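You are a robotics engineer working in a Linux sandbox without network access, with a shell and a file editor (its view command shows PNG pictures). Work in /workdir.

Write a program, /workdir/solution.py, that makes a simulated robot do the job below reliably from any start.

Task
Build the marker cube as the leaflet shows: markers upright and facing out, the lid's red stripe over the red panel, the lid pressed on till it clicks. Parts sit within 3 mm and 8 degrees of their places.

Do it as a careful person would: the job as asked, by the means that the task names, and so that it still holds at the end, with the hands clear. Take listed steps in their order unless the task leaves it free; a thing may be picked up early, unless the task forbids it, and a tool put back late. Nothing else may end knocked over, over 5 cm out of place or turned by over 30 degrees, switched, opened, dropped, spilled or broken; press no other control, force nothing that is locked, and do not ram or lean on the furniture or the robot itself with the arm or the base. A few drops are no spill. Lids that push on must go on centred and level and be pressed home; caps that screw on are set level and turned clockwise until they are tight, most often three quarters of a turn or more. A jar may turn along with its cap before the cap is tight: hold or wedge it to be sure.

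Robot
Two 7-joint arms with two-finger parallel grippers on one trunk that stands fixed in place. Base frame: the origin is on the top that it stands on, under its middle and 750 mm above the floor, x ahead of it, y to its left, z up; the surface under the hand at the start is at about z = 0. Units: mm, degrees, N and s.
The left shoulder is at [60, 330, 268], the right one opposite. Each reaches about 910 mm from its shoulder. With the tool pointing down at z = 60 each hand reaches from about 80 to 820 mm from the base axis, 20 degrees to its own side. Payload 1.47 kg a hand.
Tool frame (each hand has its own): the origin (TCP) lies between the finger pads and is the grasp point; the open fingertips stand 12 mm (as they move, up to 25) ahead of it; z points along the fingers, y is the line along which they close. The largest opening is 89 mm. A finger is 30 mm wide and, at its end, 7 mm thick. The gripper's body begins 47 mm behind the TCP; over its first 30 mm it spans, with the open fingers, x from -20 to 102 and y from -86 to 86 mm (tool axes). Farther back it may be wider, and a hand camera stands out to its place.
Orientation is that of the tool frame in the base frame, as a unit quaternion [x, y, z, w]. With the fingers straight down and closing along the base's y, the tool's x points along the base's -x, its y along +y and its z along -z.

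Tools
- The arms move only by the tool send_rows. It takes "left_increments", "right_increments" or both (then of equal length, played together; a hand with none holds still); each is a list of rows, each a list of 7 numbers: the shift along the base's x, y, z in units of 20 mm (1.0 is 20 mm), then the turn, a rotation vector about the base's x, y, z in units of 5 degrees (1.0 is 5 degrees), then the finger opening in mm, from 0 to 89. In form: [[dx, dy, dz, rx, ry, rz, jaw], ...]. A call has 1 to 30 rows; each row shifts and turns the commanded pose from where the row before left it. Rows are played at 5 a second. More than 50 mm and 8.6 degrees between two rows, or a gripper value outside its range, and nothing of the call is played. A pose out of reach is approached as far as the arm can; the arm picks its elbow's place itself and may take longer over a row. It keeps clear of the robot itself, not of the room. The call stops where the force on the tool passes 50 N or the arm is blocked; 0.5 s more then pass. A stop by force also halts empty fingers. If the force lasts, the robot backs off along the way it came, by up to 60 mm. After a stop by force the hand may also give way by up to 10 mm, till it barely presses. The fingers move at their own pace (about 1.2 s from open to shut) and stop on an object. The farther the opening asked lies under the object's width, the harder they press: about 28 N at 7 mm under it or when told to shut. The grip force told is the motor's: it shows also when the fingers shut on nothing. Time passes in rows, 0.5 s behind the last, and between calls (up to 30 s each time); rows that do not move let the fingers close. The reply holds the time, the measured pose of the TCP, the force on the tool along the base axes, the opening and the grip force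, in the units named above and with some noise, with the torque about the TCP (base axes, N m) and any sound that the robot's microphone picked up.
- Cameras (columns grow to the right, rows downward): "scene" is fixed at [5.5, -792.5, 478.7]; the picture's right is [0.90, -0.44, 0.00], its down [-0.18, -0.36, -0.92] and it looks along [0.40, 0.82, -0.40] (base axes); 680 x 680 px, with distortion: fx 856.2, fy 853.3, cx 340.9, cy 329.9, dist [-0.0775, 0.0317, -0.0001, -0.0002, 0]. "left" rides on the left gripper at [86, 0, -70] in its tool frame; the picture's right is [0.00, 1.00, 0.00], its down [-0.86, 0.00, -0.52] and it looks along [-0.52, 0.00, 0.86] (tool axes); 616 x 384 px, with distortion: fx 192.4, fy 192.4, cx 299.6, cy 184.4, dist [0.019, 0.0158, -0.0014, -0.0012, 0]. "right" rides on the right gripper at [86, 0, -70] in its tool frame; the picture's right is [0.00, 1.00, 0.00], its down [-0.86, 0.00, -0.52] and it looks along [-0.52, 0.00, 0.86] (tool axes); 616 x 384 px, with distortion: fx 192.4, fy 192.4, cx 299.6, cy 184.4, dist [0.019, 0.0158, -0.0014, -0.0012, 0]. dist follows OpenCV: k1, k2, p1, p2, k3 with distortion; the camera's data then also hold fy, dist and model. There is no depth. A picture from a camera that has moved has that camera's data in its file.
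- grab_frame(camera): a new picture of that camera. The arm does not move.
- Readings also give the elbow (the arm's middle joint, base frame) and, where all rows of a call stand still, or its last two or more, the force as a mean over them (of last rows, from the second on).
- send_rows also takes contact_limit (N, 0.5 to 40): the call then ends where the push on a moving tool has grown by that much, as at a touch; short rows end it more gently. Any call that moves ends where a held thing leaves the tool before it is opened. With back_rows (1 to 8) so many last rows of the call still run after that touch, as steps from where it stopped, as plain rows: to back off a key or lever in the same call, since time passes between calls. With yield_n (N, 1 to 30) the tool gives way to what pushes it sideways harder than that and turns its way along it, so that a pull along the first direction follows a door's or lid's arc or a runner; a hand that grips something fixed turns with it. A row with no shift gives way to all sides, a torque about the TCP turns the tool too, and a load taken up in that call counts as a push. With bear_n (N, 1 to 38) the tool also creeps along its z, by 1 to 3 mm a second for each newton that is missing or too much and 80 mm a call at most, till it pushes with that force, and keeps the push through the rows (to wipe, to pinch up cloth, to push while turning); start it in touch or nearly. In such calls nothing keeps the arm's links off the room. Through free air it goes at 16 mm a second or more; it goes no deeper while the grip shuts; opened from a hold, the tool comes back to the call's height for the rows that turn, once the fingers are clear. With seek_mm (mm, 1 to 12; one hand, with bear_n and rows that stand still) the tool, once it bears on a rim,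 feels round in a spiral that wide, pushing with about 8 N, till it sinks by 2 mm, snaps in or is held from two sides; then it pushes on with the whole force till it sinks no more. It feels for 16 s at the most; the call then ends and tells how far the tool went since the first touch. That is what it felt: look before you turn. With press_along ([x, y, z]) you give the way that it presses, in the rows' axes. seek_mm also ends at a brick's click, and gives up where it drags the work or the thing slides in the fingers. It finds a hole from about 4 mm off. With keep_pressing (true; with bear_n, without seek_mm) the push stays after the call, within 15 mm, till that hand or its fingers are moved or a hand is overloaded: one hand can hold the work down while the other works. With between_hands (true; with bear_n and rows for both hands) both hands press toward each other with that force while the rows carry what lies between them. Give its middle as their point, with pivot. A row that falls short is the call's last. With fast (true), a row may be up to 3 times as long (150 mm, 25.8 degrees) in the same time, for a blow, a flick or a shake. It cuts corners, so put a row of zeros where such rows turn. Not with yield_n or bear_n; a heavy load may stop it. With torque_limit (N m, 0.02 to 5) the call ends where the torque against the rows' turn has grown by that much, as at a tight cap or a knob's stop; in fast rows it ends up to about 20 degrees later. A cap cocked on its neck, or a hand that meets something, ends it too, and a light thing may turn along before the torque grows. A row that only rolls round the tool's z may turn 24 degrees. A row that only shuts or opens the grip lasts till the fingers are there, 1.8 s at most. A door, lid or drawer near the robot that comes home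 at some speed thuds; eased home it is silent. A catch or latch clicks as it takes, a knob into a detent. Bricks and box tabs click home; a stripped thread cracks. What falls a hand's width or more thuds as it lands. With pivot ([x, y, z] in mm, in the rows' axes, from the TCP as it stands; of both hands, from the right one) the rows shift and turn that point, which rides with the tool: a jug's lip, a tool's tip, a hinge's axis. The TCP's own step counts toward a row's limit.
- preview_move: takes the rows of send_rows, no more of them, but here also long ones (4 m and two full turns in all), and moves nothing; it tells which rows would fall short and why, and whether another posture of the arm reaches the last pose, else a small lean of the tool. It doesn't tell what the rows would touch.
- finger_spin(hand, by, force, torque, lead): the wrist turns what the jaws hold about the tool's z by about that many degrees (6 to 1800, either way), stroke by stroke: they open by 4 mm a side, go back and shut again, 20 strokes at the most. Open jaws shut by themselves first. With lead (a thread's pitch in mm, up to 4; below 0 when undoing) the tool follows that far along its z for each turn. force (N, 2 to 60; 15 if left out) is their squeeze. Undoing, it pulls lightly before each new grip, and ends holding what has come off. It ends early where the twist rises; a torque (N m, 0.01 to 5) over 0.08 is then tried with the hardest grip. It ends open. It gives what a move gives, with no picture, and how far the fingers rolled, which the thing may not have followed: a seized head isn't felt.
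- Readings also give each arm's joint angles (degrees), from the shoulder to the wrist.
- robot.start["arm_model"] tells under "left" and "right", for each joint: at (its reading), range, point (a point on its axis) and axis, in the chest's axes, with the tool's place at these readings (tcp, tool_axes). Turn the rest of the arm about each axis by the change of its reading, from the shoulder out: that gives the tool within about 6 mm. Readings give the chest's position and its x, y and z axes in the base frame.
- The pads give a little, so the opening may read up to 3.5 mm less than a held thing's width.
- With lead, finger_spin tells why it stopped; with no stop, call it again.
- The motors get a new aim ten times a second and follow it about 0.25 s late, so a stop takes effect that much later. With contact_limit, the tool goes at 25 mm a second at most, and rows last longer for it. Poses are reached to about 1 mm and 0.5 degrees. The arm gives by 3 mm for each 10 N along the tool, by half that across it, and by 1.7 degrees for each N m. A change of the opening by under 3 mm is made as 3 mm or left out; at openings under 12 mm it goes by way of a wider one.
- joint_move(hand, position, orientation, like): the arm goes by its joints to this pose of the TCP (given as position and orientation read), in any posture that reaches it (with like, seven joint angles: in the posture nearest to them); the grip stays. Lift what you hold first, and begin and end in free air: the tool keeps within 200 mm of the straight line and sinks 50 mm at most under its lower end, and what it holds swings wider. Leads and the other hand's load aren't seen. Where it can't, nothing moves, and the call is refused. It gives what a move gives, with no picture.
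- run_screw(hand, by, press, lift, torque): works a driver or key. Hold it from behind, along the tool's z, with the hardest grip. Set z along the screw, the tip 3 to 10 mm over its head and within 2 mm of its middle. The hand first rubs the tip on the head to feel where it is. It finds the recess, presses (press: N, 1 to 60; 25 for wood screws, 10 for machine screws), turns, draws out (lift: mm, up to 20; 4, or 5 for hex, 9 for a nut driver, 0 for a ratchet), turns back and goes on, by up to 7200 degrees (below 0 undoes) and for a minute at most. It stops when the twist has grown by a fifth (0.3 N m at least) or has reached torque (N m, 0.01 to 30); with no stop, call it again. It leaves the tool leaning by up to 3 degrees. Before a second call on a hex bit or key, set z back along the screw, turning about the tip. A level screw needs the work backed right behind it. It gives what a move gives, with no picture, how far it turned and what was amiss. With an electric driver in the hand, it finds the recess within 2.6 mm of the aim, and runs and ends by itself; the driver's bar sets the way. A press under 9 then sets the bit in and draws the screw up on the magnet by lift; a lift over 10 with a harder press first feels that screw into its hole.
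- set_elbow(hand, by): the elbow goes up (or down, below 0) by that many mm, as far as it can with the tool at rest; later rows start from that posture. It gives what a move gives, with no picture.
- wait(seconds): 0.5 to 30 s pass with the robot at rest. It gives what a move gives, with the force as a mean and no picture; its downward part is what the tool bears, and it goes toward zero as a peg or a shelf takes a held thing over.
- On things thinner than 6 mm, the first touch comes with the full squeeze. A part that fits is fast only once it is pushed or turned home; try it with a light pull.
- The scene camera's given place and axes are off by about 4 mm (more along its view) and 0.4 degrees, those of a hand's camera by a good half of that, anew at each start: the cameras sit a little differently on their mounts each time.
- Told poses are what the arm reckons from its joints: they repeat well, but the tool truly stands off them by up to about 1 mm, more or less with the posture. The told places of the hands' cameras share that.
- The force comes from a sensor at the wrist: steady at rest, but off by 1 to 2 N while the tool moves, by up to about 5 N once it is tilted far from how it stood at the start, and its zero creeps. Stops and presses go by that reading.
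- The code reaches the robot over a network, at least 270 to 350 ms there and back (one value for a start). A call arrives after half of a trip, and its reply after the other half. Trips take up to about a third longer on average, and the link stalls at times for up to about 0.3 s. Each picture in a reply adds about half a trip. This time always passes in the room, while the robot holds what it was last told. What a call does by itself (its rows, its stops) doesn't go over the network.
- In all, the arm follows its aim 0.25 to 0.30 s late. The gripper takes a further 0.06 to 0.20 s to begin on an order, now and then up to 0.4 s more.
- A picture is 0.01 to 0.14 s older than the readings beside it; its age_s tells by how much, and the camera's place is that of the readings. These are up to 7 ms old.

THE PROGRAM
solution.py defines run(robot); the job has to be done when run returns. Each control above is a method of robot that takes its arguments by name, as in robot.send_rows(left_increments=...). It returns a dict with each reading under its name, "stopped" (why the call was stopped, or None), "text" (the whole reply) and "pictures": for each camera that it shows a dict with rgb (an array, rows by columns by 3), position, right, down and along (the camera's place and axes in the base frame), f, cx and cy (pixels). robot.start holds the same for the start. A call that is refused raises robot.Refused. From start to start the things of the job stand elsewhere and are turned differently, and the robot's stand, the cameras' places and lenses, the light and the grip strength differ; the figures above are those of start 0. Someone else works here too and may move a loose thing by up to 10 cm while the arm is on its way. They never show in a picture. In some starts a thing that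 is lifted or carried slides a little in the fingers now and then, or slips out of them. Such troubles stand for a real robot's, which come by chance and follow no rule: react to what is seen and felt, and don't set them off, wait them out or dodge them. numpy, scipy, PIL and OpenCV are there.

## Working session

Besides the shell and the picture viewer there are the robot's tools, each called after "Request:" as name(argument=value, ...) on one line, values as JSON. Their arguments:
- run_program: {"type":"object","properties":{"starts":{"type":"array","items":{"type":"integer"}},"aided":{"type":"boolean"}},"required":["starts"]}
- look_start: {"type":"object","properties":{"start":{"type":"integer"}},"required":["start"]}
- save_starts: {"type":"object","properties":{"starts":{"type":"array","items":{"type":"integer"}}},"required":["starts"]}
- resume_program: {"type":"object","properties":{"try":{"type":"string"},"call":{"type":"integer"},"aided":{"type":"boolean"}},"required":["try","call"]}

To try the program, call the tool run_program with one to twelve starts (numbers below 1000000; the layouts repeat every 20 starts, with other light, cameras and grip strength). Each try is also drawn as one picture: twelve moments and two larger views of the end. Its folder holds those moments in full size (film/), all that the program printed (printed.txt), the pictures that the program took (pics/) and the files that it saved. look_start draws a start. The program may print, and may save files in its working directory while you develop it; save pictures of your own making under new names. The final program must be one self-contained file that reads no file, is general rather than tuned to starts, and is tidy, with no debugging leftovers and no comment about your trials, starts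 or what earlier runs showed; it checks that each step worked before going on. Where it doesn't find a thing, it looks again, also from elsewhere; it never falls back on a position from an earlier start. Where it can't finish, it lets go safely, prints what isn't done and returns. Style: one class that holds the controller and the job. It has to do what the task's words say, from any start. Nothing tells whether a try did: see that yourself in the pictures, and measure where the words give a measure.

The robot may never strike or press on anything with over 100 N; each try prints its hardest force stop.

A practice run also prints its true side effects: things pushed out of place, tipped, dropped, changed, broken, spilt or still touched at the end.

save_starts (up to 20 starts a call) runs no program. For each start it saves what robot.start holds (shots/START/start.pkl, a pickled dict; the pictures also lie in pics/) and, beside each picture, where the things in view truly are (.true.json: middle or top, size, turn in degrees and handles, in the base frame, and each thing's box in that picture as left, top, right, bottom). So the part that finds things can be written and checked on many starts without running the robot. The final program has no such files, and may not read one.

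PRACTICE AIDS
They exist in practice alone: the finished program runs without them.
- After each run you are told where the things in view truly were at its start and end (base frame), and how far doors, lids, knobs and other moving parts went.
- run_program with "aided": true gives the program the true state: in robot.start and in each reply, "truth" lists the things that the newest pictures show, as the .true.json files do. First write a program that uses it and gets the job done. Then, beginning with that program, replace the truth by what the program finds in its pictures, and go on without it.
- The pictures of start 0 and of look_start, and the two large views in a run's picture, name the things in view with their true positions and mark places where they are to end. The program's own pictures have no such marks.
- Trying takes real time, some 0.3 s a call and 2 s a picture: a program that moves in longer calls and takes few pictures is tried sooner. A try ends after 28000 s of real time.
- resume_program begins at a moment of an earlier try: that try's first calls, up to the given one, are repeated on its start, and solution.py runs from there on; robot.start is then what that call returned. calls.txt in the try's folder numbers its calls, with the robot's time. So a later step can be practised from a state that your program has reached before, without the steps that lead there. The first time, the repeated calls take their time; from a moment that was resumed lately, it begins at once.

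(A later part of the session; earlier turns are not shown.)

Request:
run_program(starts=[340,342,344,346,348,350,341,343,351,357], aided=true)

```text
start 340: the program ran to its end; ended at 1437 s after 747 calls; force stops 0; side effects: none; picture: runs/024_start340/film.png
truly, at the start (base frame, mm): cube base middle [295.0, 31.0, 51.0], turned 144.0 degrees; brass weight middle [371.0, 292.0, 28.0], turned -125.0 degrees; brass weight middle [340.0, 448.0, 11.0], turned 172.0 degrees; steel weight middle [157.0, 207.0, 28.0], turned -179.0 degrees; corner post middle [329.0, 386.0, 48.0], turned -98.0 degrees; corner post middle [321.0, 330.0, 48.0], turned -98.0 degrees; corner post middle [313.0, 275.0, 48.0], turned -98.0 degrees; corner post middle [305.0, 220.0, 48.0], turned -98.0 degrees; red marker panel middle [320.0, -308.0, 45.0], turned -90.0 degrees; blue marker panel middle [210.0, -308.0, 45.0], turned -90.0 degrees; green marker panel middle [375.0, -308.0, 45.0], turned -90.0 degrees; yellow marker panel middle [265.0, -308.0, 45.0], turned -90.0 degrees; cube lid middle [258.0, -161.0, 19.0], turned -1.0 degrees; leaflet middle [525.0, 50.0, 133.0], turned -90.0 degrees; kitting board middle [290.0, -240.0, 11.0], turned -90.0 degrees; small white box middle [481.0, 451.0, 34.0], turned -90.0 degrees
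truly, at the end (base frame, mm): cube base middle [295.0, 31.0, 51.0], turned 144.0 degrees; brass weight middle [370.0, 292.0, 28.0], turned -125.0 degrees; brass weight middle [340.0, 448.0, 11.0], turned 172.0 degrees; steel weight middle [156.0, 208.0, 28.0], turned -179.0 degrees; corner post middle [230.0, 21.0, 54.0], turned 146.0 degrees; corner post middle [359.0, 41.0, 54.0], turned -37.0 degrees; corner post middle [304.0, -33.0, 54.0], turned -127.0 degrees; corner post middle [285.0, 96.0, 54.0], turned -125.0 degrees; red marker panel middle [322.0, 69.0, 56.0], turned 144.0 degrees; blue marker panel middle [258.0, 59.0, 56.0], turned -127.0 degrees; green marker panel middle [267.0, -5.0, 56.0], turned -36.0 degrees; yellow marker panel middle [332.0, 3.0, 56.0], turned 54.0 degrees; cube lid middle [260.0, -161.0, 19.0], turned 0.0 degrees; test lamp switch middle [417.0, -511.0, 30.0], turned to 7.0 degrees (shut -7.0, open 7.0); tracker power switch middle [445.0, -650.0, 51.0], turned to -7.0 degrees (shut -7.0, open 7.0); violet test lamp middle [436.0, -486.0, 42.0], turned 142.0 degrees
truly, parts that move: mailer box lid turns from 0 (shut) to 125 (open) degrees: -0 at the start, -0 to -0 on the way, -0 at the end; test lamp switch turns from -7 (shut) to 7 (open) degrees: 7 at the start, 7 to 7 on the way, 7 at the end; tracker power switch turns from -7 (shut) to 7 (open) degrees: -7 at the start, -7 to -7 on the way, -7 at the end; table scale tare button slides from 0 (shut) to 2 (open) mm: -0 at the start, -0 to -0 on the way, -0 at the end

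start 342: the program ran to its end; ended at 1270 s after 669 calls; force stops 0; side effects: none; picture: runs/024_start342/film.png
truly, at the start (base frame, mm): cube base middle [364.0, -50.0, 51.0], turned 86.0 degrees; brass weight middle [437.0, 236.0, 28.0], turned 65.0 degrees; brass weight middle [327.0, 284.0, 28.0], turned -31.0 degrees; steel weight middle [207.0, 122.0, 28.0], turned -75.0 degrees; corner post middle [376.0, 311.0, 48.0], turned -87.0 degrees; corner post middle [379.0, 255.0, 48.0], turned -87.0 degrees; corner post middle [381.0, 199.0, 48.0], turned -87.0 degrees; corner post middle [384.0, 143.0, 48.0], turned -87.0 degrees; red marker panel middle [370.0, -408.0, 45.0], turned -90.0 degrees; blue marker panel middle [260.0, -408.0, 45.0], turned -90.0 degrees; green marker panel middle [425.0, -408.0, 45.0], turned -90.0 degrees; yellow marker panel middle [315.0, -408.0, 45.0], turned -90.0 degrees; cube lid middle [333.0, -223.0, 19.0], turned 83.0 degrees; leaflet middle [575.0, -50.0, 133.0], turned -90.0 degrees; kitting board middle [340.0, -340.0, 11.0], turned -90.0 degrees; kitting board middle [320.0, 224.0, 10.0], turned -87.0 degrees
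truly, at the end (base frame, mm): cube base middle [364.0, -50.0, 51.0], turned 86.0 degrees; brass weight middle [437.0, 236.0, 28.0], turned 65.0 degrees; brass weight middle [327.0, 284.0, 28.0], turned -31.0 degrees; steel weight middle [207.0, 122.0, 28.0], turned -75.0 degrees; corner post middle [413.0, -8.0, 54.0], turned -95.0 degrees; corner post middle [407.0, -100.0, 54.0], turned -94.0 degrees; corner post middle [315.0, -93.0, 54.0], turned -97.0 degrees; corner post middle [321.0, -1.0, 54.0], turned 86.0 degrees; red marker panel middle [410.0, -54.0, 56.0], turned 86.0 degrees; blue marker panel middle [367.0, -5.0, 56.0], turned 176.0 degrees; green marker panel middle [318.0, -46.0, 56.0], turned -94.0 degrees; yellow marker panel middle [361.0, -96.0, 56.0], turned -4.0 degrees; cube lid middle [336.0, -223.0, 19.0], turned 83.0 degrees; table scale middle [330.0, 675.0, 9.0], turned -90.0 degrees; test lamp switch middle [467.0, -611.0, 30.0], turned to 7.0 degrees (shut -7.0, open 7.0); grey lead middle [126.0, -694.0, 11.0]
truly, parts that move: test lamp switch turns from -7 (shut) to 7 (open) degrees: 7 at the start, 7 to 7 on the way, 7 at the end; table scale tare button slides from 0 (shut) to 2 (open) mm: -0 at the start, -0 to -0 on the way, -0 at the end

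start 344: the program ran to its end; ended at 1040 s after 563 calls; force stops 0; side effects: none; picture: runs/024_start344/film.png
truly, at the start (base frame, mm): cube base middle [375.0, 35.0, 51.0], turned 14.0 degrees; brass weight middle [363.0, 352.0, 28.0], turned -11.0 degrees; brass weight middle [464.0, 473.0, 20.0], turned 40.0 degrees; steel weight middle [198.0, 227.0, 11.0], turned -92.0 degrees; corner post middle [400.0, 424.0, 48.0], turned -90.0 degrees; corner post middle [400.0, 368.0, 48.0], turned -90.0 degrees; corner post middle [400.0, 312.0, 48.0], turned -90.0 degrees; corner post middle [400.0, 256.0, 48.0], turned -90.0 degrees; red marker panel middle [370.0, -308.0, 45.0], turned -90.0 degrees; blue marker panel middle [260.0, -308.0, 45.0], turned -90.0 degrees; green marker panel middle [425.0, -308.0, 45.0], turned -90.0 degrees; yellow marker panel middle [315.0, -308.0, 45.0], turned -90.0 degrees; cube lid middle [363.0, -138.0, 19.0], turned 40.0 degrees; leaflet middle [575.0, 50.0, 133.0], turned -90.0 degrees; kitting board middle [340.0, 340.0, 10.0], turned -90.0 degrees; kitting board middle [340.0, -240.0, 11.0], turned -90.0 degrees
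truly, at the end (base frame, mm): cube base middle [375.0, 35.0, 51.0], turned 14.0 degrees; brass weight middle [363.0, 352.0, 28.0], turned -11.0 degrees; brass weight middle [464.0, 473.0, 20.0], turned 40.0 degrees; steel weight middle [198.0, 227.0, 11.0], turned -92.0 degrees; corner post middle [409.0, 91.0, 54.0], turned -165.0 degrees; corner post middle [342.0, -21.0, 54.0], turned -76.0 degrees; corner post middle [319.0, 68.0, 54.0], turned -74.0 degrees; corner post middle [432.0, 1.0, 54.0], turned -74.0 degrees; red marker panel middle [388.0, -11.0, 56.0], turned 14.0 degrees; blue marker panel middle [420.0, 47.0, 56.0], turned 104.0 degrees; green marker panel middle [364.0, 80.0, 56.0], turned -166.0 degrees; yellow marker panel middle [331.0, 23.0, 56.0], turned -76.0 degrees; cube lid middle [363.0, -138.0, 19.0], turned 40.0 degrees; grey lead middle [126.0, -594.0, 11.0]; test lamp switch middle [467.0, -511.0, 30.0], turned to 7.0 degrees (shut -7.0, open 7.0); yellow lead middle [125.0, -688.0, 11.0]
truly, parts that move: test lamp switch turns from -7 (shut) to 7 (open) degrees: 7 at the start, 7 to 7 on the way, 7 at the end; mailer box lid turns from 0 (shut) to 125 (open) degrees: -0 at the start, -0 to -0 on the way, -0 at the end; table scale tare button slides from 0 (shut) to 2 (open) mm: -0 at the start, -0 to -0 on the way, -0 at the end

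start 346: the program ran to its end; ended at 1029 s after 529 calls; force stops 0; side effects: none; picture: runs/024_start346/film.png
truly, at the start (base frame, mm): cube base middle [318.0, 156.0, 51.0], turned 124.0 degrees; brass weight middle [254.0, 310.0, 28.0], turned 68.0 degrees; brass weight middle [246.0, 444.0, 28.0], turned -108.0 degrees; steel weight middle [162.0, 296.0, 28.0], turned -102.0 degrees; corner post middle [345.0, 480.0, 48.0], turned -93.0 degrees; corner post middle [342.0, 424.0, 48.0], turned -93.0 degrees; corner post middle [339.0, 368.0, 48.0], turned -93.0 degrees; corner post middle [336.0, 312.0, 48.0], turned -93.0 degrees; red marker panel middle [320.0, -258.0, 45.0], turned -90.0 degrees; blue marker panel middle [210.0, -258.0, 45.0], turned -90.0 degrees; green marker panel middle [375.0, -258.0, 45.0], turned -90.0 degrees; yellow marker panel middle [265.0, -258.0, 45.0], turned -90.0 degrees; cube lid middle [317.0, -74.0, 19.0], turned -40.0 degrees; table scale tare button middle [194.0, 770.0, 19.0], slid to -0.0 (shut 0.0, open 2.0); leaflet middle [525.0, 100.0, 133.0], turned -90.0 degrees; table scale middle [280.0, 825.0, 9.0], turned -90.0 degrees
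truly, at the end (base frame, mm): cube base middle [318.0, 156.0, 51.0], turned 124.0 degrees; brass weight middle [254.0, 310.0, 28.0], turned 68.0 degrees; brass weight middle [246.0, 444.0, 28.0], turned -108.0 degrees; corner post middle [253.0, 169.0, 54.0], turned 34.0 degrees; corner post middle [305.0, 92.0, 54.0], turned -147.0 degrees; corner post middle [381.0, 144.0, 54.0], turned -57.0 degrees; corner post middle [330.0, 220.0, 54.0], turned -55.0 degrees; red marker panel middle [356.0, 182.0, 56.0], turned 123.0 degrees; blue marker panel middle [293.0, 195.0, 56.0], turned -146.0 degrees; green marker panel middle [279.0, 131.0, 56.0], turned -56.0 degrees; yellow marker panel middle [344.0, 118.0, 56.0], turned 34.0 degrees; cube lid middle [317.0, -80.0, 19.0], turned -40.0 degrees; tracker power switch middle [445.0, -600.0, 51.0], turned to -7.0 degrees (shut -7.0, open 7.0); test lamp switch middle [417.0, -461.0, 30.0], turned to 7.0 degrees (shut -7.0, open 7.0); kitting board middle [281.0, 399.0, 10.0], turned -93.0 degrees; log key middle [445.0, -650.0, 48.0], slid to -0.0 (shut 0.0, open 5.0)
truly, parts that move: table scale tare button slides from 0 (shut) to 2 (open) mm: -0 at the start, -0 to -0 on the way, -0 at the end; test lamp switch turns from -7 (shut) to 7 (open) degrees: 7 at the start, 7 to 7 on the way, 7 at the end; tracker power switch turns from -7 (shut) to 7 (open) degrees: -7 at the start, -7 to -7 on the way, -7 at the end; mailer box lid turns from 0 (shut) to 125 (open) degrees: -0 at the start, -0 to -0 on the way, -0 at the end; log key slides from 0 (shut) to 5 (open) mm: -0 at the start, -0 to -0 on the way, -0 at the end

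start 348: the program ran to its end; ended at 845 s after 467 calls; force stops 0; side effects: none; picture: runs/024_start348/film.png
truly, at the start (base frame, mm): cube base middle [331.0, 71.0, 51.0], turned -25.0 degrees; brass weight middle [363.0, 312.0, 28.0], turned -3.0 degrees; brass weight middle [297.0, 482.0, 11.0], turned 179.0 degrees; steel weight middle [268.0, 330.0, 28.0], turned -56.0 degrees; corner post middle [400.0, 424.0, 48.0], turned -90.0 degrees; corner post middle [400.0, 368.0, 48.0], turned -90.0 degrees; corner post middle [400.0, 312.0, 48.0], turned -90.0 degrees; corner post middle [400.0, 256.0, 48.0], turned -90.0 degrees; red marker panel middle [370.0, -308.0, 45.0], turned -90.0 degrees; blue marker panel middle [260.0, -308.0, 45.0], turned -90.0 degrees; green marker panel middle [425.0, -308.0, 45.0], turned -90.0 degrees; yellow marker panel middle [315.0, -308.0, 45.0], turned -90.0 degrees; cube lid middle [316.0, -175.0, 19.0], turned 104.0 degrees; leaflet middle [575.0, 50.0, 133.0], turned -90.0 degrees; kitting board middle [340.0, -240.0, 11.0], turned -90.0 degrees; kitting board middle [340.0, 340.0, 10.0], turned -90.0 degrees
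truly, at the end (base frame, mm): cube base middle [331.0, 70.0, 51.0], turned -25.0 degrees; brass weight middle [363.0, 312.0, 28.0], turned -3.0 degrees; brass weight middle [297.0, 482.0, 11.0], turned 179.0 degrees; steel weight middle [268.0, 330.0, 28.0], turned -56.0 degrees; corner post middle [392.0, 92.0, 54.0], turned 154.0 degrees; corner post middle [309.0, 132.0, 54.0], turned -116.0 degrees; corner post middle [269.0, 49.0, 54.0], turned -115.0 degrees; corner post middle [352.0, 9.0, 54.0], turned -114.0 degrees; red marker panel middle [310.0, 29.0, 56.0], turned -26.0 degrees; blue marker panel middle [372.0, 50.0, 56.0], turned 64.0 degrees; green marker panel middle [351.0, 112.0, 56.0], turned 154.0 degrees; yellow marker panel middle [289.0, 90.0, 56.0], turned -116.0 degrees; cube lid middle [316.0, -175.0, 19.0], turned 104.0 degrees; grey lead middle [126.0, -594.0, 11.0]; test lamp switch middle [467.0, -511.0, 30.0], turned to 7.0 degrees (shut -7.0, open 7.0); yellow lead middle [125.0, -688.0, 11.0]
truly, parts that move: test lamp switch turns from -7 (shut) to 7 (open) degrees: 7 at the start, 7 to 7 on the way, 7 at the end; tracker power switch turns from -7 (shut) to 7 (open) degrees: -7 at the start, -7 to -7 on the way, -7 at the end; table scale tare button slides from 0 (shut) to 2 (open) mm: -0 at the start, -0 to -0 on the way, -0 at the end

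start 350: the program ran to its end; ended at 873 s after 480 calls; force stops 0; side effects: none; picture: runs/024_start350/film.png
truly, at the start (base frame, mm): cube base middle [363.0, 27.0, 51.0], turned -83.0 degrees; brass weight middle [437.0, 275.0, 28.0], turned 14.0 degrees; brass weight middle [343.0, 474.0, 20.0], turned 106.0 degrees; steel weight middle [265.0, 206.0, 20.0], turned 25.0 degrees; corner post middle [400.0, 424.0, 48.0], turned -90.0 degrees; corner post middle [400.0, 368.0, 48.0], turned -90.0 degrees; corner post middle [400.0, 312.0, 48.0], turned -90.0 degrees; corner post middle [400.0, 256.0, 48.0], turned -90.0 degrees; red marker panel middle [370.0, -308.0, 45.0], turned -90.0 degrees; blue marker panel middle [260.0, -308.0, 45.0], turned -90.0 degrees; green marker panel middle [425.0, -308.0, 45.0], turned -90.0 degrees; yellow marker panel middle [315.0, -308.0, 45.0], turned -90.0 degrees; cube lid middle [391.0, -118.0, 18.0], turned -177.0 degrees; kitting board middle [340.0, 340.0, 10.0], turned -90.0 degrees; kitting board middle [340.0, -240.0, 11.0], turned -90.0 degrees; leaflet middle [575.0, 50.0, 133.0], turned -90.0 degrees
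truly, at the end (base frame, mm): cube base middle [362.0, 27.0, 51.0], turned -83.0 degrees; brass weight middle [437.0, 275.0, 28.0], turned 14.0 degrees; brass weight middle [343.0, 474.0, 20.0], turned 106.0 degrees; steel weight middle [265.0, 206.0, 20.0], turned 25.0 degrees; corner post middle [413.0, -14.0, 54.0], turned -172.0 degrees; corner post middle [403.0, 77.0, 54.0], turned -83.0 degrees; corner post middle [311.0, 67.0, 54.0], turned -83.0 degrees; corner post middle [322.0, -25.0, 54.0], turned -83.0 degrees; red marker panel middle [317.0, 22.0, 56.0], turned -83.0 degrees; blue marker panel middle [367.0, -19.0, 56.0], turned 7.0 degrees; green marker panel middle [408.0, 32.0, 56.0], turned 97.0 degrees; yellow marker panel middle [357.0, 72.0, 56.0], turned -174.0 degrees; cube lid middle [391.0, -118.0, 18.0], turned -177.0 degrees; grey lead middle [126.0, -594.0, 11.0]; test lamp switch middle [467.0, -511.0, 30.0], turned to 7.0 degrees (shut -7.0, open 7.0); yellow lead middle [125.0, -688.0, 11.0]
truly, parts that move: table scale tare button slides from 0 (shut) to 2 (open) mm: -0 at the start, -0 to -0 on the way, -0 at the end; test lamp switch turns from -7 (shut) to 7 (open) degrees: 7 at the start, 7 to 7 on the way, 7 at the end; mailer box lid turns from 0 (shut) to 125 (open) degrees: -0 at the start, -0 to -0 on the way, -0 at the end

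start 341: the program crashed; ended at 608 s after 314 calls; force stops 0; side effects: none; picture: runs/024_start341/film.png
truly, at the start (base frame, mm): cube base middle [283.0, -71.0, 51.0], turned 93.0 degrees; brass weight middle [354.0, 236.0, 28.0], turned -71.0 degrees; brass weight middle [319.0, 295.0, 28.0], turned -126.0 degrees; steel weight middle [226.0, 175.0, 28.0], turned -67.0 degrees; corner post middle [400.0, 374.0, 48.0], turned -90.0 degrees; corner post middle [400.0, 318.0, 48.0], turned -90.0 degrees; corner post middle [400.0, 262.0, 48.0], turned -90.0 degrees; corner post middle [400.0, 206.0, 48.0], turned -90.0 degrees; red marker panel middle [370.0, -358.0, 45.0], turned -90.0 degrees; blue marker panel middle [260.0, -358.0, 45.0], turned -90.0 degrees; green marker panel middle [425.0, -358.0, 45.0], turned -90.0 degrees; yellow marker panel middle [315.0, -358.0, 45.0], turned -90.0 degrees; cube lid middle [308.0, -215.0, 19.0], turned -19.0 degrees; leaflet middle [575.0, 0.0, 133.0], turned -90.0 degrees; violet test lamp middle [486.0, -536.0, 42.0], turned 142.0 degrees; kitting board middle [340.0, 290.0, 10.0], turned -90.0 degrees
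truly, at the end (base frame, mm): cube base middle [283.0, -71.0, 51.0], turned 93.0 degrees; brass weight middle [354.0, 236.0, 28.0], turned -71.0 degrees; brass weight middle [319.0, 295.0, 28.0], turned -126.0 degrees; steel weight middle [226.0, 175.0, 28.0], turned -67.0 degrees; corner post middle [240.0, -120.0, 54.0], turned -178.0 degrees; corner post middle [332.0, -115.0, 54.0], turned -87.0 degrees; corner post middle [327.0, -22.0, 54.0], turned -82.0 degrees; corner post middle [235.0, -28.0, 54.0], turned -87.0 degrees; red marker panel middle [330.0, -67.0, 56.0], turned 93.0 degrees; blue marker panel middle [281.0, -25.0, 56.0], turned -177.0 degrees; green marker panel middle [238.0, -73.0, 56.0], turned -87.0 degrees; yellow marker panel middle [287.0, -118.0, 56.0], turned 3.0 degrees; cube lid middle [271.0, -220.0, 19.0], turned -75.0 degrees; kitting board middle [340.0, -290.0, 11.0], turned -90.0 degrees; leaflet middle [575.0, 0.0, 133.0], turned -90.0 degrees; table scale middle [330.0, 725.0, 9.0], turned -90.0 degrees
truly, parts that move: test lamp switch turns from -7 (shut) to 7 (open) degrees: 7 at the start, 7 to 7 on the way, 7 at the end; table scale tare button slides from 0 (shut) to 2 (open) mm: -0 at the start, -0 to -0 on the way, -0 at the end
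Traceback (most recent call last):
  File "solution.py", line 1644, in run
    log(os.getcwd()); Lifter(Counting(robot)).build()
                      ~~~~~~~~~~~~~~~~~~~~~~~~~~~~~^^
  File "solution.py", line 1584, in build
    self.assemble()
    ~~~~~~~~~~~~~^^
  File "<string>", line 26, in assemble
  File "solution.py", line 1575, in assemble
    self.advance(part)
    ~~~~~~~~~~~~^^^^^^
  File "solution.py", line 1556, in advance
    self.locate(part)
    ~~~~~~~~~~~^^^^^^
  File "solution.py", line 1181, in locate
    self.search(body)
    ~~~~~~~~~~~^^^^^^
  File "solution.py", line 1162, in search
    quality = self.spot(body, views, *corners)
  File "solution.py", line 1145, in spot
    found = find(body, views, self.bodies(body), volume, low)
  File "solution.py", line 780, in find
    rough = [at(body, pose) for pose in candidates(body, volume, low, 30)]
                                        ~~~~~~~~~~^^^^^^^^^^^^^^^^^^^^^^^
  File "solution.py", line 692, in candidates
    score += weight / len(cells) * sum(padded[colour, z, x:x + size[0], y:y + size[1]] for x, y, z in cells)
             ~~~~~~~^~~~~~~~~~~~
ZeroDivisionError: float division by zero

start 343: the program crashed; ended at 726 s after 384 calls; force stops 0; side effects: none; picture: runs/024_start343/film.png
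truly, at the start (base frame, mm): cube base middle [320.0, 174.0, 51.0], turned -82.0 degrees; brass weight middle [373.0, 306.0, 20.0], turned -104.0 degrees; brass weight middle [324.0, 586.0, 11.0], turned -176.0 degrees; steel weight middle [214.0, 394.0, 28.0], turned 132.0 degrees; corner post middle [350.0, 524.0, 48.0], turned -90.0 degrees; corner post middle [350.0, 468.0, 48.0], turned -90.0 degrees; corner post middle [350.0, 412.0, 48.0], turned -90.0 degrees; corner post middle [350.0, 356.0, 48.0], turned -90.0 degrees; red marker panel middle [320.0, -208.0, 45.0], turned -90.0 degrees; blue marker panel middle [210.0, -208.0, 45.0], turned -90.0 degrees; green marker panel middle [375.0, -208.0, 45.0], turned -90.0 degrees; yellow marker panel middle [265.0, -208.0, 45.0], turned -90.0 degrees; cube lid middle [301.0, -5.0, 17.0], turned -117.0 degrees; leaflet middle [525.0, 150.0, 133.0], turned -90.0 degrees; small white box middle [481.0, 551.0, 34.0], turned -90.0 degrees; kitting board middle [290.0, 440.0, 10.0], turned -90.0 degrees
truly, at the end (base frame, mm): cube base middle [320.0, 174.0, 51.0], turned -81.0 degrees; brass weight middle [373.0, 306.0, 20.0], turned -104.0 degrees; steel weight middle [214.0, 394.0, 28.0], turned 132.0 degrees; corner post middle [267.0, 213.0, 54.0], turned -81.0 degrees; corner post middle [282.0, 122.0, 54.0], turned -81.0 degrees; corner post middle [372.0, 136.0, 54.0], turned -172.0 degrees; red marker panel middle [274.0, 168.0, 56.0], turned -81.0 degrees; blue marker panel middle [327.0, 129.0, 56.0], turned 9.0 degrees; green marker panel middle [365.0, 182.0, 56.0], turned 99.0 degrees; cube lid middle [314.0, 215.0, 112.0], turned -83.0 degrees; leaflet middle [525.0, 150.0, 133.0], turned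 -90.0 degrees; kitting board middle [290.0, 440.0, 10.0], turned -90.0 degrees; tracker power switch middle [445.0, -550.0, 51.0], turned to -7.0 degrees (shut -7.0, open 7.0); log key middle [445.0, -600.0, 48.0], slid to -0.0 (shut 0.0, open 5.0); calibration key middle [445.0, -650.0, 48.0], slid to -0.0 (shut 0.0, open 5.0); test lamp switch middle [417.0, -411.0, 30.0], turned to 7.0 degrees (shut -7.0, open 7.0)
truly, parts that move: tracker power switch turns from -7 (shut) to 7 (open) degrees: -7 at the start, -7 to -7 on the way, -7 at the end; log key slides from 0 (shut) to 5 (open) mm: -0 at the start, -0 to -0 on the way, -0 at the end; test lamp switch turns from -7 (shut) to 7 (open) degrees: 7 at the start, 7 to 7 on the way, 7 at the end; table scale tare button slides from 0 (shut) to 2 (open) mm: -0 at the start, -0 to -0 on the way, -0 at the end; calibration key slides from 0 (shut) to 5 (open) mm: -0 at the start, -0 to -0 on the way, -0 at the end
Traceback (most recent call last):
  File "solution.py", line 1644, in run
    log(os.getcwd()); Lifter(Counting(robot)).build()
                      ~~~~~~~~~~~~~~~~~~~~~~~~~~~~~^^
  File "solution.py", line 1584, in build
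    self.assemble()
    ~~~~~~~~~~~~~^^
  File "<string>", line 26, in assemble
  File "solution.py", line 1575, in assemble
    self.advance(part)
    ~~~~~~~~~~~~^^^^^^
  File "solution.py", line 1556, in advance
    self.locate(part)
    ~~~~~~~~~~~^^^^^^
  File "solution.py", line 1181, in locate
    self.search(body)
    ~~~~~~~~~~~^^^^^^
  File "solution.py", line 1162, in search
    quality = self.spot(body, views, *corners)
  File "solution.py", line 1145, in spot
    found = find(body, views, self.bodies(body), volume, low)
  File "solution.py", line 780, in find
    rough = [at(body, pose) for pose in candidates(body, volume, low, 30)]
                                        ~~~~~~~~~~^^^^^^^^^^^^^^^^^^^^^^^
  File "solution.py", line 692, in candidates
    score += weight / len(cells) * sum(padded[colour, z, x:x + size[0], y:y + size[1]] for x, y, z in cells)
             ~~~~~~~^~~~~~~~~~~~
ZeroDivisionError: float division by zero

start 351: the program crashed; ended at 603 s after 334 calls; force stops 0; side effects: none; picture: runs/024_start351/film.png
truly, at the start (base frame, mm): cube base middle [335.0, -38.0, 51.0], turned 92.0 degrees; brass weight middle [285.0, 412.0, 28.0], turned 127.0 degrees; brass weight middle [443.0, 299.0, 28.0], turned 18.0 degrees; steel weight middle [267.0, 287.0, 28.0], turned -108.0 degrees; corner post middle [392.0, 391.0, 48.0], turned -90.0 degrees; corner post middle [393.0, 335.0, 48.0], turned -90.0 degrees; corner post middle [393.0, 279.0, 48.0], turned -90.0 degrees; corner post middle [393.0, 223.0, 48.0], turned -90.0 degrees; red marker panel middle [370.0, -358.0, 45.0], turned -90.0 degrees; blue marker panel middle [260.0, -358.0, 45.0], turned -90.0 degrees; green marker panel middle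 [425.0, -358.0, 45.0], turned -90.0 degrees; yellow marker panel middle [315.0, -358.0, 45.0], turned -90.0 degrees; cube lid middle [311.0, -199.0, 19.0], turned 100.0 degrees; leaflet middle [575.0, 0.0, 133.0], turned -90.0 degrees; kitting board middle [333.0, 307.0, 10.0], turned -90.0 degrees; small white box middle [531.0, 401.0, 34.0], turned -90.0 degrees
truly, at the end (base frame, mm): cube base middle [336.0, -38.0, 51.0], turned 92.0 degrees; brass weight middle [285.0, 412.0, 28.0], turned 127.0 degrees; brass weight middle [443.0, 299.0, 28.0], turned 18.0 degrees; steel weight middle [267.0, 287.0, 28.0], turned -108.0 degrees; corner post middle [287.0, 6.0, 54.0], turned -178.0 degrees; corner post middle [384.0, -82.0, 54.0], turned -88.0 degrees; corner post middle [292.0, -86.0, 54.0], turned -88.0 degrees; corner post middle [380.0, 10.0, 54.0], turned -87.0 degrees; red marker panel middle [382.0, -36.0, 56.0], turned 93.0 degrees; blue marker panel middle [333.0, 7.0, 56.0], turned -178.0 degrees; green marker panel middle [290.0, -40.0, 56.0], turned -87.0 degrees; yellow marker panel middle [337.0, -84.0, 56.0], turned 3.0 degrees; cube lid middle [324.0, -55.0, 109.0], turned 94.0 degrees; leaflet middle [575.0, 0.0, 133.0], turned -90.0 degrees; kitting board middle [333.0, 307.0, 10.0], turned -90.0 degrees; grey lead middle [126.0, -644.0, 11.0]
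truly, parts that move: test lamp switch turns from -7 (shut) to 7 (open) degrees: 7 at the start, 7 to 7 on the way, 7 at the end; table scale tare button slides from 0 (shut) to 2 (open) mm: -0 at the start, -0 to -0 on the way, -0 at the end
Traceback (most recent call last):
  File "solution.py", line 1644, in run
    log(os.getcwd()); Lifter(Counting(robot)).build()
                      ~~~~~~~~~~~~~~~~~~~~~~~~~~~~~^^
  File "solution.py", line 1584, in build
    self.assemble()
    ~~~~~~~~~~~~~^^
  File "<string>", line 26, in assemble
  File "solution.py", line 1575, in assemble
    self.advance(part)
    ~~~~~~~~~~~~^^^^^^
  File "solution.py", line 1556, in advance
    self.locate(part)
    ~~~~~~~~~~~^^^^^^
  File "solution.py", line 1181, in locate
    self.search(body)
    ~~~~~~~~~~~^^^^^^
  File "solution.py", line 1162, in search
    quality = self.spot(body, views, *corners)
  File "solution.py", line 1145, in spot
    found = find(body, views, self.bodies(body), volume, low)
  File "solution.py", line 780, in find
    rough = [at(body, pose) for pose in candidates(body, volume, low, 30)]
                                        ~~~~~~~~~~^^^^^^^^^^^^^^^^^^^^^^^
  File "solution.py", line 692, in candidates
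    score += weight / len(cells) * sum(padded[colour, z, x:x + size[0], y:y + size[1]] for x, y, z in cells)
             ~~~~~~~^~~~~~~~~~~~
ZeroDivisionError: float division by zero

start 357: the program crashed; ended at 897 s after 477 calls; force stops 0; side effects: none; picture: runs/024_start357/film.png
truly, at the start (base frame, mm): cube base middle [320.0, -61.0, 51.0], turned -120.0 degrees; brass weight middle [310.0, 325.0, 28.0], turned -175.0 degrees; brass weight middle [474.0, 311.0, 20.0], turned -147.0 degrees; steel weight middle [271.0, 404.0, 28.0], turned 110.0 degrees; corner post middle [400.0, 374.0, 48.0], turned -90.0 degrees; corner post middle [400.0, 318.0, 48.0], turned -90.0 degrees; corner post middle [400.0, 262.0, 48.0], turned -90.0 degrees; corner post middle [400.0, 206.0, 48.0], turned -90.0 degrees; red marker panel middle [370.0, -358.0, 45.0], turned -90.0 degrees; blue marker panel middle [260.0, -358.0, 45.0], turned -90.0 degrees; green marker panel middle [425.0, -358.0, 45.0], turned -90.0 degrees; yellow marker panel middle [315.0, -358.0, 45.0], turned -90.0 degrees; cube lid middle [350.0, -232.0, 19.0], turned -90.0 degrees; kitting board middle [340.0, 290.0, 10.0], turned -90.0 degrees; leaflet middle [575.0, 0.0, 133.0], turned -90.0 degrees; small white box middle [531.0, 401.0, 34.0], turned -90.0 degrees
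truly, at the end (base frame, mm): cube base middle [320.0, -61.0, 51.0], turned -120.0 degrees; brass weight middle [310.0, 325.0, 28.0], turned -175.0 degrees; brass weight middle [474.0, 311.0, 20.0], turned -147.0 degrees; steel weight middle [271.0, 404.0, 28.0], turned 110.0 degrees; corner post middle [337.0, -125.0, 54.0], turned 151.0 degrees; corner post middle [257.0, -78.0, 54.0], turned -121.0 degrees; corner post middle [384.0, -45.0, 54.0], turned 61.0 degrees; corner post middle [304.0, 2.0, 54.0], turned -117.0 degrees; red marker panel middle [281.0, -39.0, 56.0], turned -120.0 degrees; blue marker panel middle [297.0, -101.0, 56.0], turned -30.0 degrees; green marker panel middle [361.0, -85.0, 56.0], turned 60.0 degrees; yellow marker panel middle [344.0, -21.0, 56.0], turned 150.0 degrees; cube lid middle [373.0, 107.0, 11.0], turned 59.0 degrees; leaflet middle [575.0, 0.0, 133.0], turned -90.0 degrees; table scale tare button middle [244.0, 670.0, 19.0], slid to -0.0 (shut 0.0, open 2.0); kitting board middle [340.0, -290.0, 11.0], turned -90.0 degrees
truly, parts that move: table scale tare button slides from 0 (shut) to 2 (open) mm: -0 at the start, -0 to -0 on the way, -0 at the end; test lamp switch turns from -7 (shut) to 7 (open) degrees: 7 at the start, 7 to 7 on the way, 7 at the end; tracker power switch turns from -7 (shut) to 7 (open) degrees: -7 at the start, -7 to -7 on the way, -7 at the end
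Traceback (most recent call last):
  File "solution.py", line 1644, in run
    log(os.getcwd()); Lifter(Counting(robot)).build()
                      ~~~~~~~~~~~~~~~~~~~~~~~~~~~~~^^
  File "solution.py", line 1584, in build
    self.assemble()
    ~~~~~~~~~~~~~^^
  File "<string>", line 26, in assemble
  File "solution.py", line 1575, in assemble
    self.advance(part)
    ~~~~~~~~~~~~^^^^^^
  File "solution.py", line 1556, in advance
    self.locate(part)
    ~~~~~~~~~~~^^^^^^
  File "solution.py", line 1181, in locate
    self.search(body)
    ~~~~~~~~~~~^^^^^^
  File "solution.py", line 1162, in search
    quality = self.spot(body, views, *corners)
  File "solution.py", line 1145, in spot
    found = find(body, views, self.bodies(body), volume, low)
  File "solution.py", line 780, in find
    rough = [at(body, pose) for pose in candidates(body, volume, low, 30)]
                                        ~~~~~~~~~~^^^^^^^^^^^^^^^^^^^^^^^
  File "solution.py", line 692, in candidates
    score += weight / len(cells) * sum(padded[colour, z, x:x + size[0], y:y + size[1]] for x, y, z in cells)
             ~~~~~~~^~~~~~~~~~~~
ZeroDivisionError: float division by zero
```

```bash
cd /workdir; ls; wc -l src/*; cat src/g_find.py
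```

```text
pics
runs
shots
solution.py
src
start0
w
   97 src/a_head.py
   69 src/b_shapes.py
  107 src/c_parts.py
   85 src/d_rays.py
  207 src/e_see.py
   21 src/f_grip.py
  202 src/g_find.py
  170 src/h_plan.py
  290 src/m_arm.py
  344 src/n_job.py
 1592 total

# ---------------------------------------------------------------- finding parts

CELL = 4.0                                                  # the step of the search grid
BENCH = np.array([[110.0, -600.0], [540.0, 680.0]])         # corners of the ground that is searched
SIGHT = 480.0                                               # farther off, a part is too small in a picture
GLIMPSED = 0.3                                              # the least quality of a fit to a single view
RECOGNISED = 0.38                                           # the same for a search
CONFIRMED = 0.45                                            # the same for several close views
CERTAIN = 0.62                                              # with such a fit, a search ends


def unhidden(view, points):
    """The pixels of points, and which of them are in the picture, near enough and clear of the fingers."""
    pixels = project(view, points)
    near = np.linalg.norm(points - view.camera[:3, 3], axis=-1) < SIGHT
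    return pixels, near & in_picture(view, pixels, 1) & (sample(view.hidden, pixels) < 0.5)


def colour_volume(views, low, high):
    """How well the views together show each colour in each cell of a grid: an array by colour, z, x and y."""
    x, y, z = np.arange(low[0], high[0], CELL), np.arange(low[1], high[1], CELL), np.arange(0, 124, CELL)
    volume = np.zeros((UNSURE, len(z), len(x), len(y)), np.float32)
    for level, height in enumerate(z):
        cells = np.stack(np.meshgrid(x, y, height, indexing="ij"), -1)[:, :, 0]
        total, count = 0.0, 0.5
        for view in views:
            pixels, seen = unhidden(view, cells)
            total, count = total + colours_at(view, pixels) * seen[..., None], count + seen
        volume[:, level] = np.moveaxis(total[..., :UNSURE], -1, 0) / count
    return volume


def bare_spots(volume, low):
    """Places within easy reach where the volume shows plain table all round."""
    bare = cv2.blur(volume[LIGHT, 0], (19, 19)) > 0.5
    bare &= cv2.dilate(cv2.blur(volume[DARK, 0], (3, 3)), np.ones((19, 19))) < 0.2
    spots = low + 7 * CELL * np.argwhere(bare[::7, ::7])
    return [shift(x, y) for x, y in spots if 160 < x < 400 and abs(y) < 520]


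def depth_in(solid, points):
    """How far points lie inside a solid; below zero they are outside."""
    offset = abs(points - solid.centre)
    if solid.bore is None:
        return (solid.half - offset).min(-1)
    aside = np.linalg.norm(offset[:, :2], axis=1)
    return np.min([solid.half[2] - offset[:, 2], solid.half[0] - aside, aside - (solid.bore or -np.inf)], axis=0)


def grid_in(low, high, spacing):
    axes = [(a + b) / 2 + spaced((b - a) / 2, spacing) for a, b in zip(low, high)]
    return np.array(list(product(*axes)))


def pattern(body):
    """Points that tell a body: (colour, weight, points) for each of its colours and for the air around it."""
    solids, groups = body.shape.solids, []
    colours = [body.colour] if body.colour else {solid.colour for solid in solids} - {UNSURE}
    for colour in colours:
        inside = []
        for index, solid in enumerate(solids):
            if solid.colour == colour:
                points = grid_in(solid.centre - solid.half, solid.centre + solid.half, CELL)
                keep = depth_in(solid, points) >= 0
                for later in solids[index + 1:]:
                    keep &= (later.colour == colour) | (depth_in(later, points) < -2.5)
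                inside += list(points[keep])
        groups += [(colour, 1 / len(colours), np.array(inside))] if inside else []
    if body.colour:
        points = grid_in(body.shape.low - 10, body.shape.high + 10, CELL)
        depth = np.max([depth_in(solid, points) for solid in solids], axis=0)
        groups.append((body.colour, -0.7, points[(depth < -5) & (depth > -10)]))
    chance = np.random.default_rng(0)
    return [(colour, weight, chance.permutation(points)[:150]) for colour, weight, points in groups]


def rests(body):
    """The ways in which a body may rest on the table, a board or the cube, with its middle over the origin."""
    standing = {"weight": [0], "post": range(0, 90, 30), "panel": range(0, 180, 10)}.get(body.kind, range(0, 360, 8))
    lying = {"weight": range(0, 360, 20), "post": range(0, 180, 8), "panel": range(0, 180, 15)}.get(body.kind, [])
    rotations = [turn(z=yaw) for yaw in standing] + [turn(z=yaw) @ turn(x=90) for yaw in lying]
    if body.kind not in ("base", "weight") and body.pose is not None:
        spins = range(0, 360, 90) if body.kind == "lid" else [0]
        rotations += [turn(z=yaw) @ turn(x=lean) @ turn(z=spin)
                      for yaw, lean, spin in product(range(0, 360, 15), (25, 45, 65), spins)]
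    floors = [0, BOARD] + {"base": [], "lid": [ROD_TOP - 4]}.get(body.kind, [SILL_TOP])
    boxes = [apply(rotation, box_corners(body.shape)) for rotation in rotations]
    return [shift(*-corners.mean(0)[:2], floor - corners[:, 2].min()) @ rotation
            for rotation, corners in zip(rotations, boxes) for floor in floors]


def candidates(body, volume, low, count):
    """The poses at which the colours in the volume fit a body best, standing, leaning or lying."""
    margin, size = 22, volume.shape[2:]
    padded = np.pad(volume, ((0, 0), (0, 0), (margin, margin), (margin, margin)))
    poses = rests(body)
    stances = np.digitize([tilt(pose) for pose in poses], (10, 80))
    groups, scores = pattern(body), np.zeros((len(poses), *size), np.float32)
    for score, pose in zip(scores, poses):
        for colour, weight, points in groups:
            cells = np.round(apply(pose, points) / CELL).astype(int) + [margin, margin, 0]
            cells = cells[(cells[:, 2] >= 0) & (cells[:, 2] < volume.shape[1])]
            score += weight / len(cells) * sum(padded[colour, z, x:x + size[0], y:y + size[1]] for x, y, z in cells)
    found = []
    for _ in range(count):
        index, x, y = np.unravel_index(scores.argmax(), scores.shape)
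        found.append(shift(*(low + CELL * np.array([x, y]))) @ poses[index])
        scores[stances == stances[index], max(x - 5, 0):x + 6, max(y - 5, 0):y + 6] = -1
    return found


def agreement(body, views, others, unseen=0.0):
    """How well the pictures show the body's colours where it would be seen; unseen is the value if it is hidden."""
    points = apply(body.pose, grid_in(body.shape.low, body.shape.high, max(body.shape.high - body.shape.low) / 12))
    matches = [np.full(5, unseen)]
    for view in views:
        pixels, seen = unhidden(view, points)
        _, colour, owner = cast([body, *others], view.camera[:3, 3], unit(points[seen] - view.camera[:3, 3]))
        shown = (owner == 0) & (colour == body.colour if body.colour else colour != UNSURE)
        matches.append(colours_at(view, pixels[seen])[np.arange(len(colour)), colour][shown])
    return float(np.mean(np.concatenate(matches)))


def middle(body):
    return apply(body.pose, (body.shape.low + body.shape.high) / 2)


def extent(body):
    return np.linalg.norm(body.shape.high - body.shape.low) / 2


def at(body, pose):
    return SimpleNamespace(**{**vars(body), "pose": pose})


def overlaps(body, others):
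    """Whether a good part of a body lies where others are."""
    points = apply(body.pose, pattern(body)[0][2])
    depths = [depth_in(solid, apply(inverse(other.pose), points)) for other in others for solid in other.shape.solids
              if solid.colour != UNSURE and np.linalg.norm(middle(other) - middle(body)) < 150]
    return bool(depths) and np.mean(np.max(depths, axis=0) > -1.5) > 0.3


def can_rest(body):
    """Whether a body is clear of the table, and on edge only as a holder has it."""
    on_edge = body.kind == "panel" and abs(body.pose[2, 1]) < 0.15 and tilt(body.pose) > 15
    return apply(body.pose, body.shape.edges[:, :3])[:, 2].min() > -7 and not on_edge


def likenesses(body):
    """The poses from which a fit has to start to tell which way round a body is."""
    centre = shift(*(body.shape.low + body.shape.high) / 2)
    standing, lying = tilt(body.pose) < 20, tilt(body.pose) > 70
    spins = {"panel": (0, 180), "post": (0,) if lying else (0, -22, 22, 45)}.get(body.kind, (0,))
    rolls = (0,) if standing else {"weight": (0, 180), "panel": (0, 90, 180, 270)}.get(body.kind, (0,))
    return [body.pose @ centre @ turn(z=spin) @ turn(y=roll) @ inverse(centre) for spin in spins for roll in rolls]


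def levelled(body):
    """The pose at which a body rests flat on the table or a board, if it nearly does."""
    upward, centre = body.pose[2, :3], middle(body)
    axis = np.argmax(abs(upward))
    lean = np.degrees(np.cross(body.pose[:3, axis] * np.sign(upward[axis]), UP))
    bottom = centre[2] - (body.shape.high - body.shape.low)[axis] / 2
    floor = BOARD if bottom > BOARD / 2 else 0
    if np.linalg.norm(lean) > (2.5 if body.kind in ("base", "lid") else 6) or abs(bottom - floor) > 4:
        return None
    return shift(*centre + (floor - bottom) * UP) @ turn(*lean) @ shift(*-centre) @ body.pose


def rated(body, views, others):
    body.quality = body.score * agreement(body, views, others)
    return body


def settled(body, views, others, starts=None):
    """Fits a roughly placed body; its quality, from 0 to 1, says how much the result looks like it."""
    spreads = [10, 10, 6, 3, 3, 10] if len(views) > 1 else [10, 10, 1, 1.5, 1.5, 10]
    fits = [fit(at(body, pose), views, others, spreads, (7, 4, 2.5, 1.5), shift(*middle(body)))
            for pose in starts or [body.pose]]
    body = max((rated(fitted, views, others) for fitted in fits), key=lambda fitted: fitted.quality)
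    level = levelled(body)
    if level is None:
        return body
    resting = fit(at(body, level), views, others, [3, 3, 0.5, 0, 0, 3], (2.5, 1.5), shift(*middle(body)))
    return resting if rated(resting, views, others).quality > body.quality - 0.12 else body


def find(body, views, others, volume, low):
    """The body where it fits the pictures best and nothing else is, or None."""
    rough = [at(body, pose) for pose in candidates(body, volume, low, 30)]
    found = []
    for guess in [guess for guess in rough if not overlaps(guess, others)][:8]:
        showing = [view for view in views if unhidden(view, middle(guess)[None])[1][0]]
        showing.sort(key=lambda view: np.linalg.norm(view.camera[:3, 3] - middle(guess)))
        fitted = settled(guess, showing[:1 if body.kind == "base" else 5], others, likenesses(guess))
        if fitted.quality > RECOGNISED and can_rest(fitted) and not overlaps(fitted, others):
            found.append(fitted)
            if fitted.quality > CERTAIN + 0.1:
                break
    return max(found, key=lambda fitted: fitted.quality, default=None)
```

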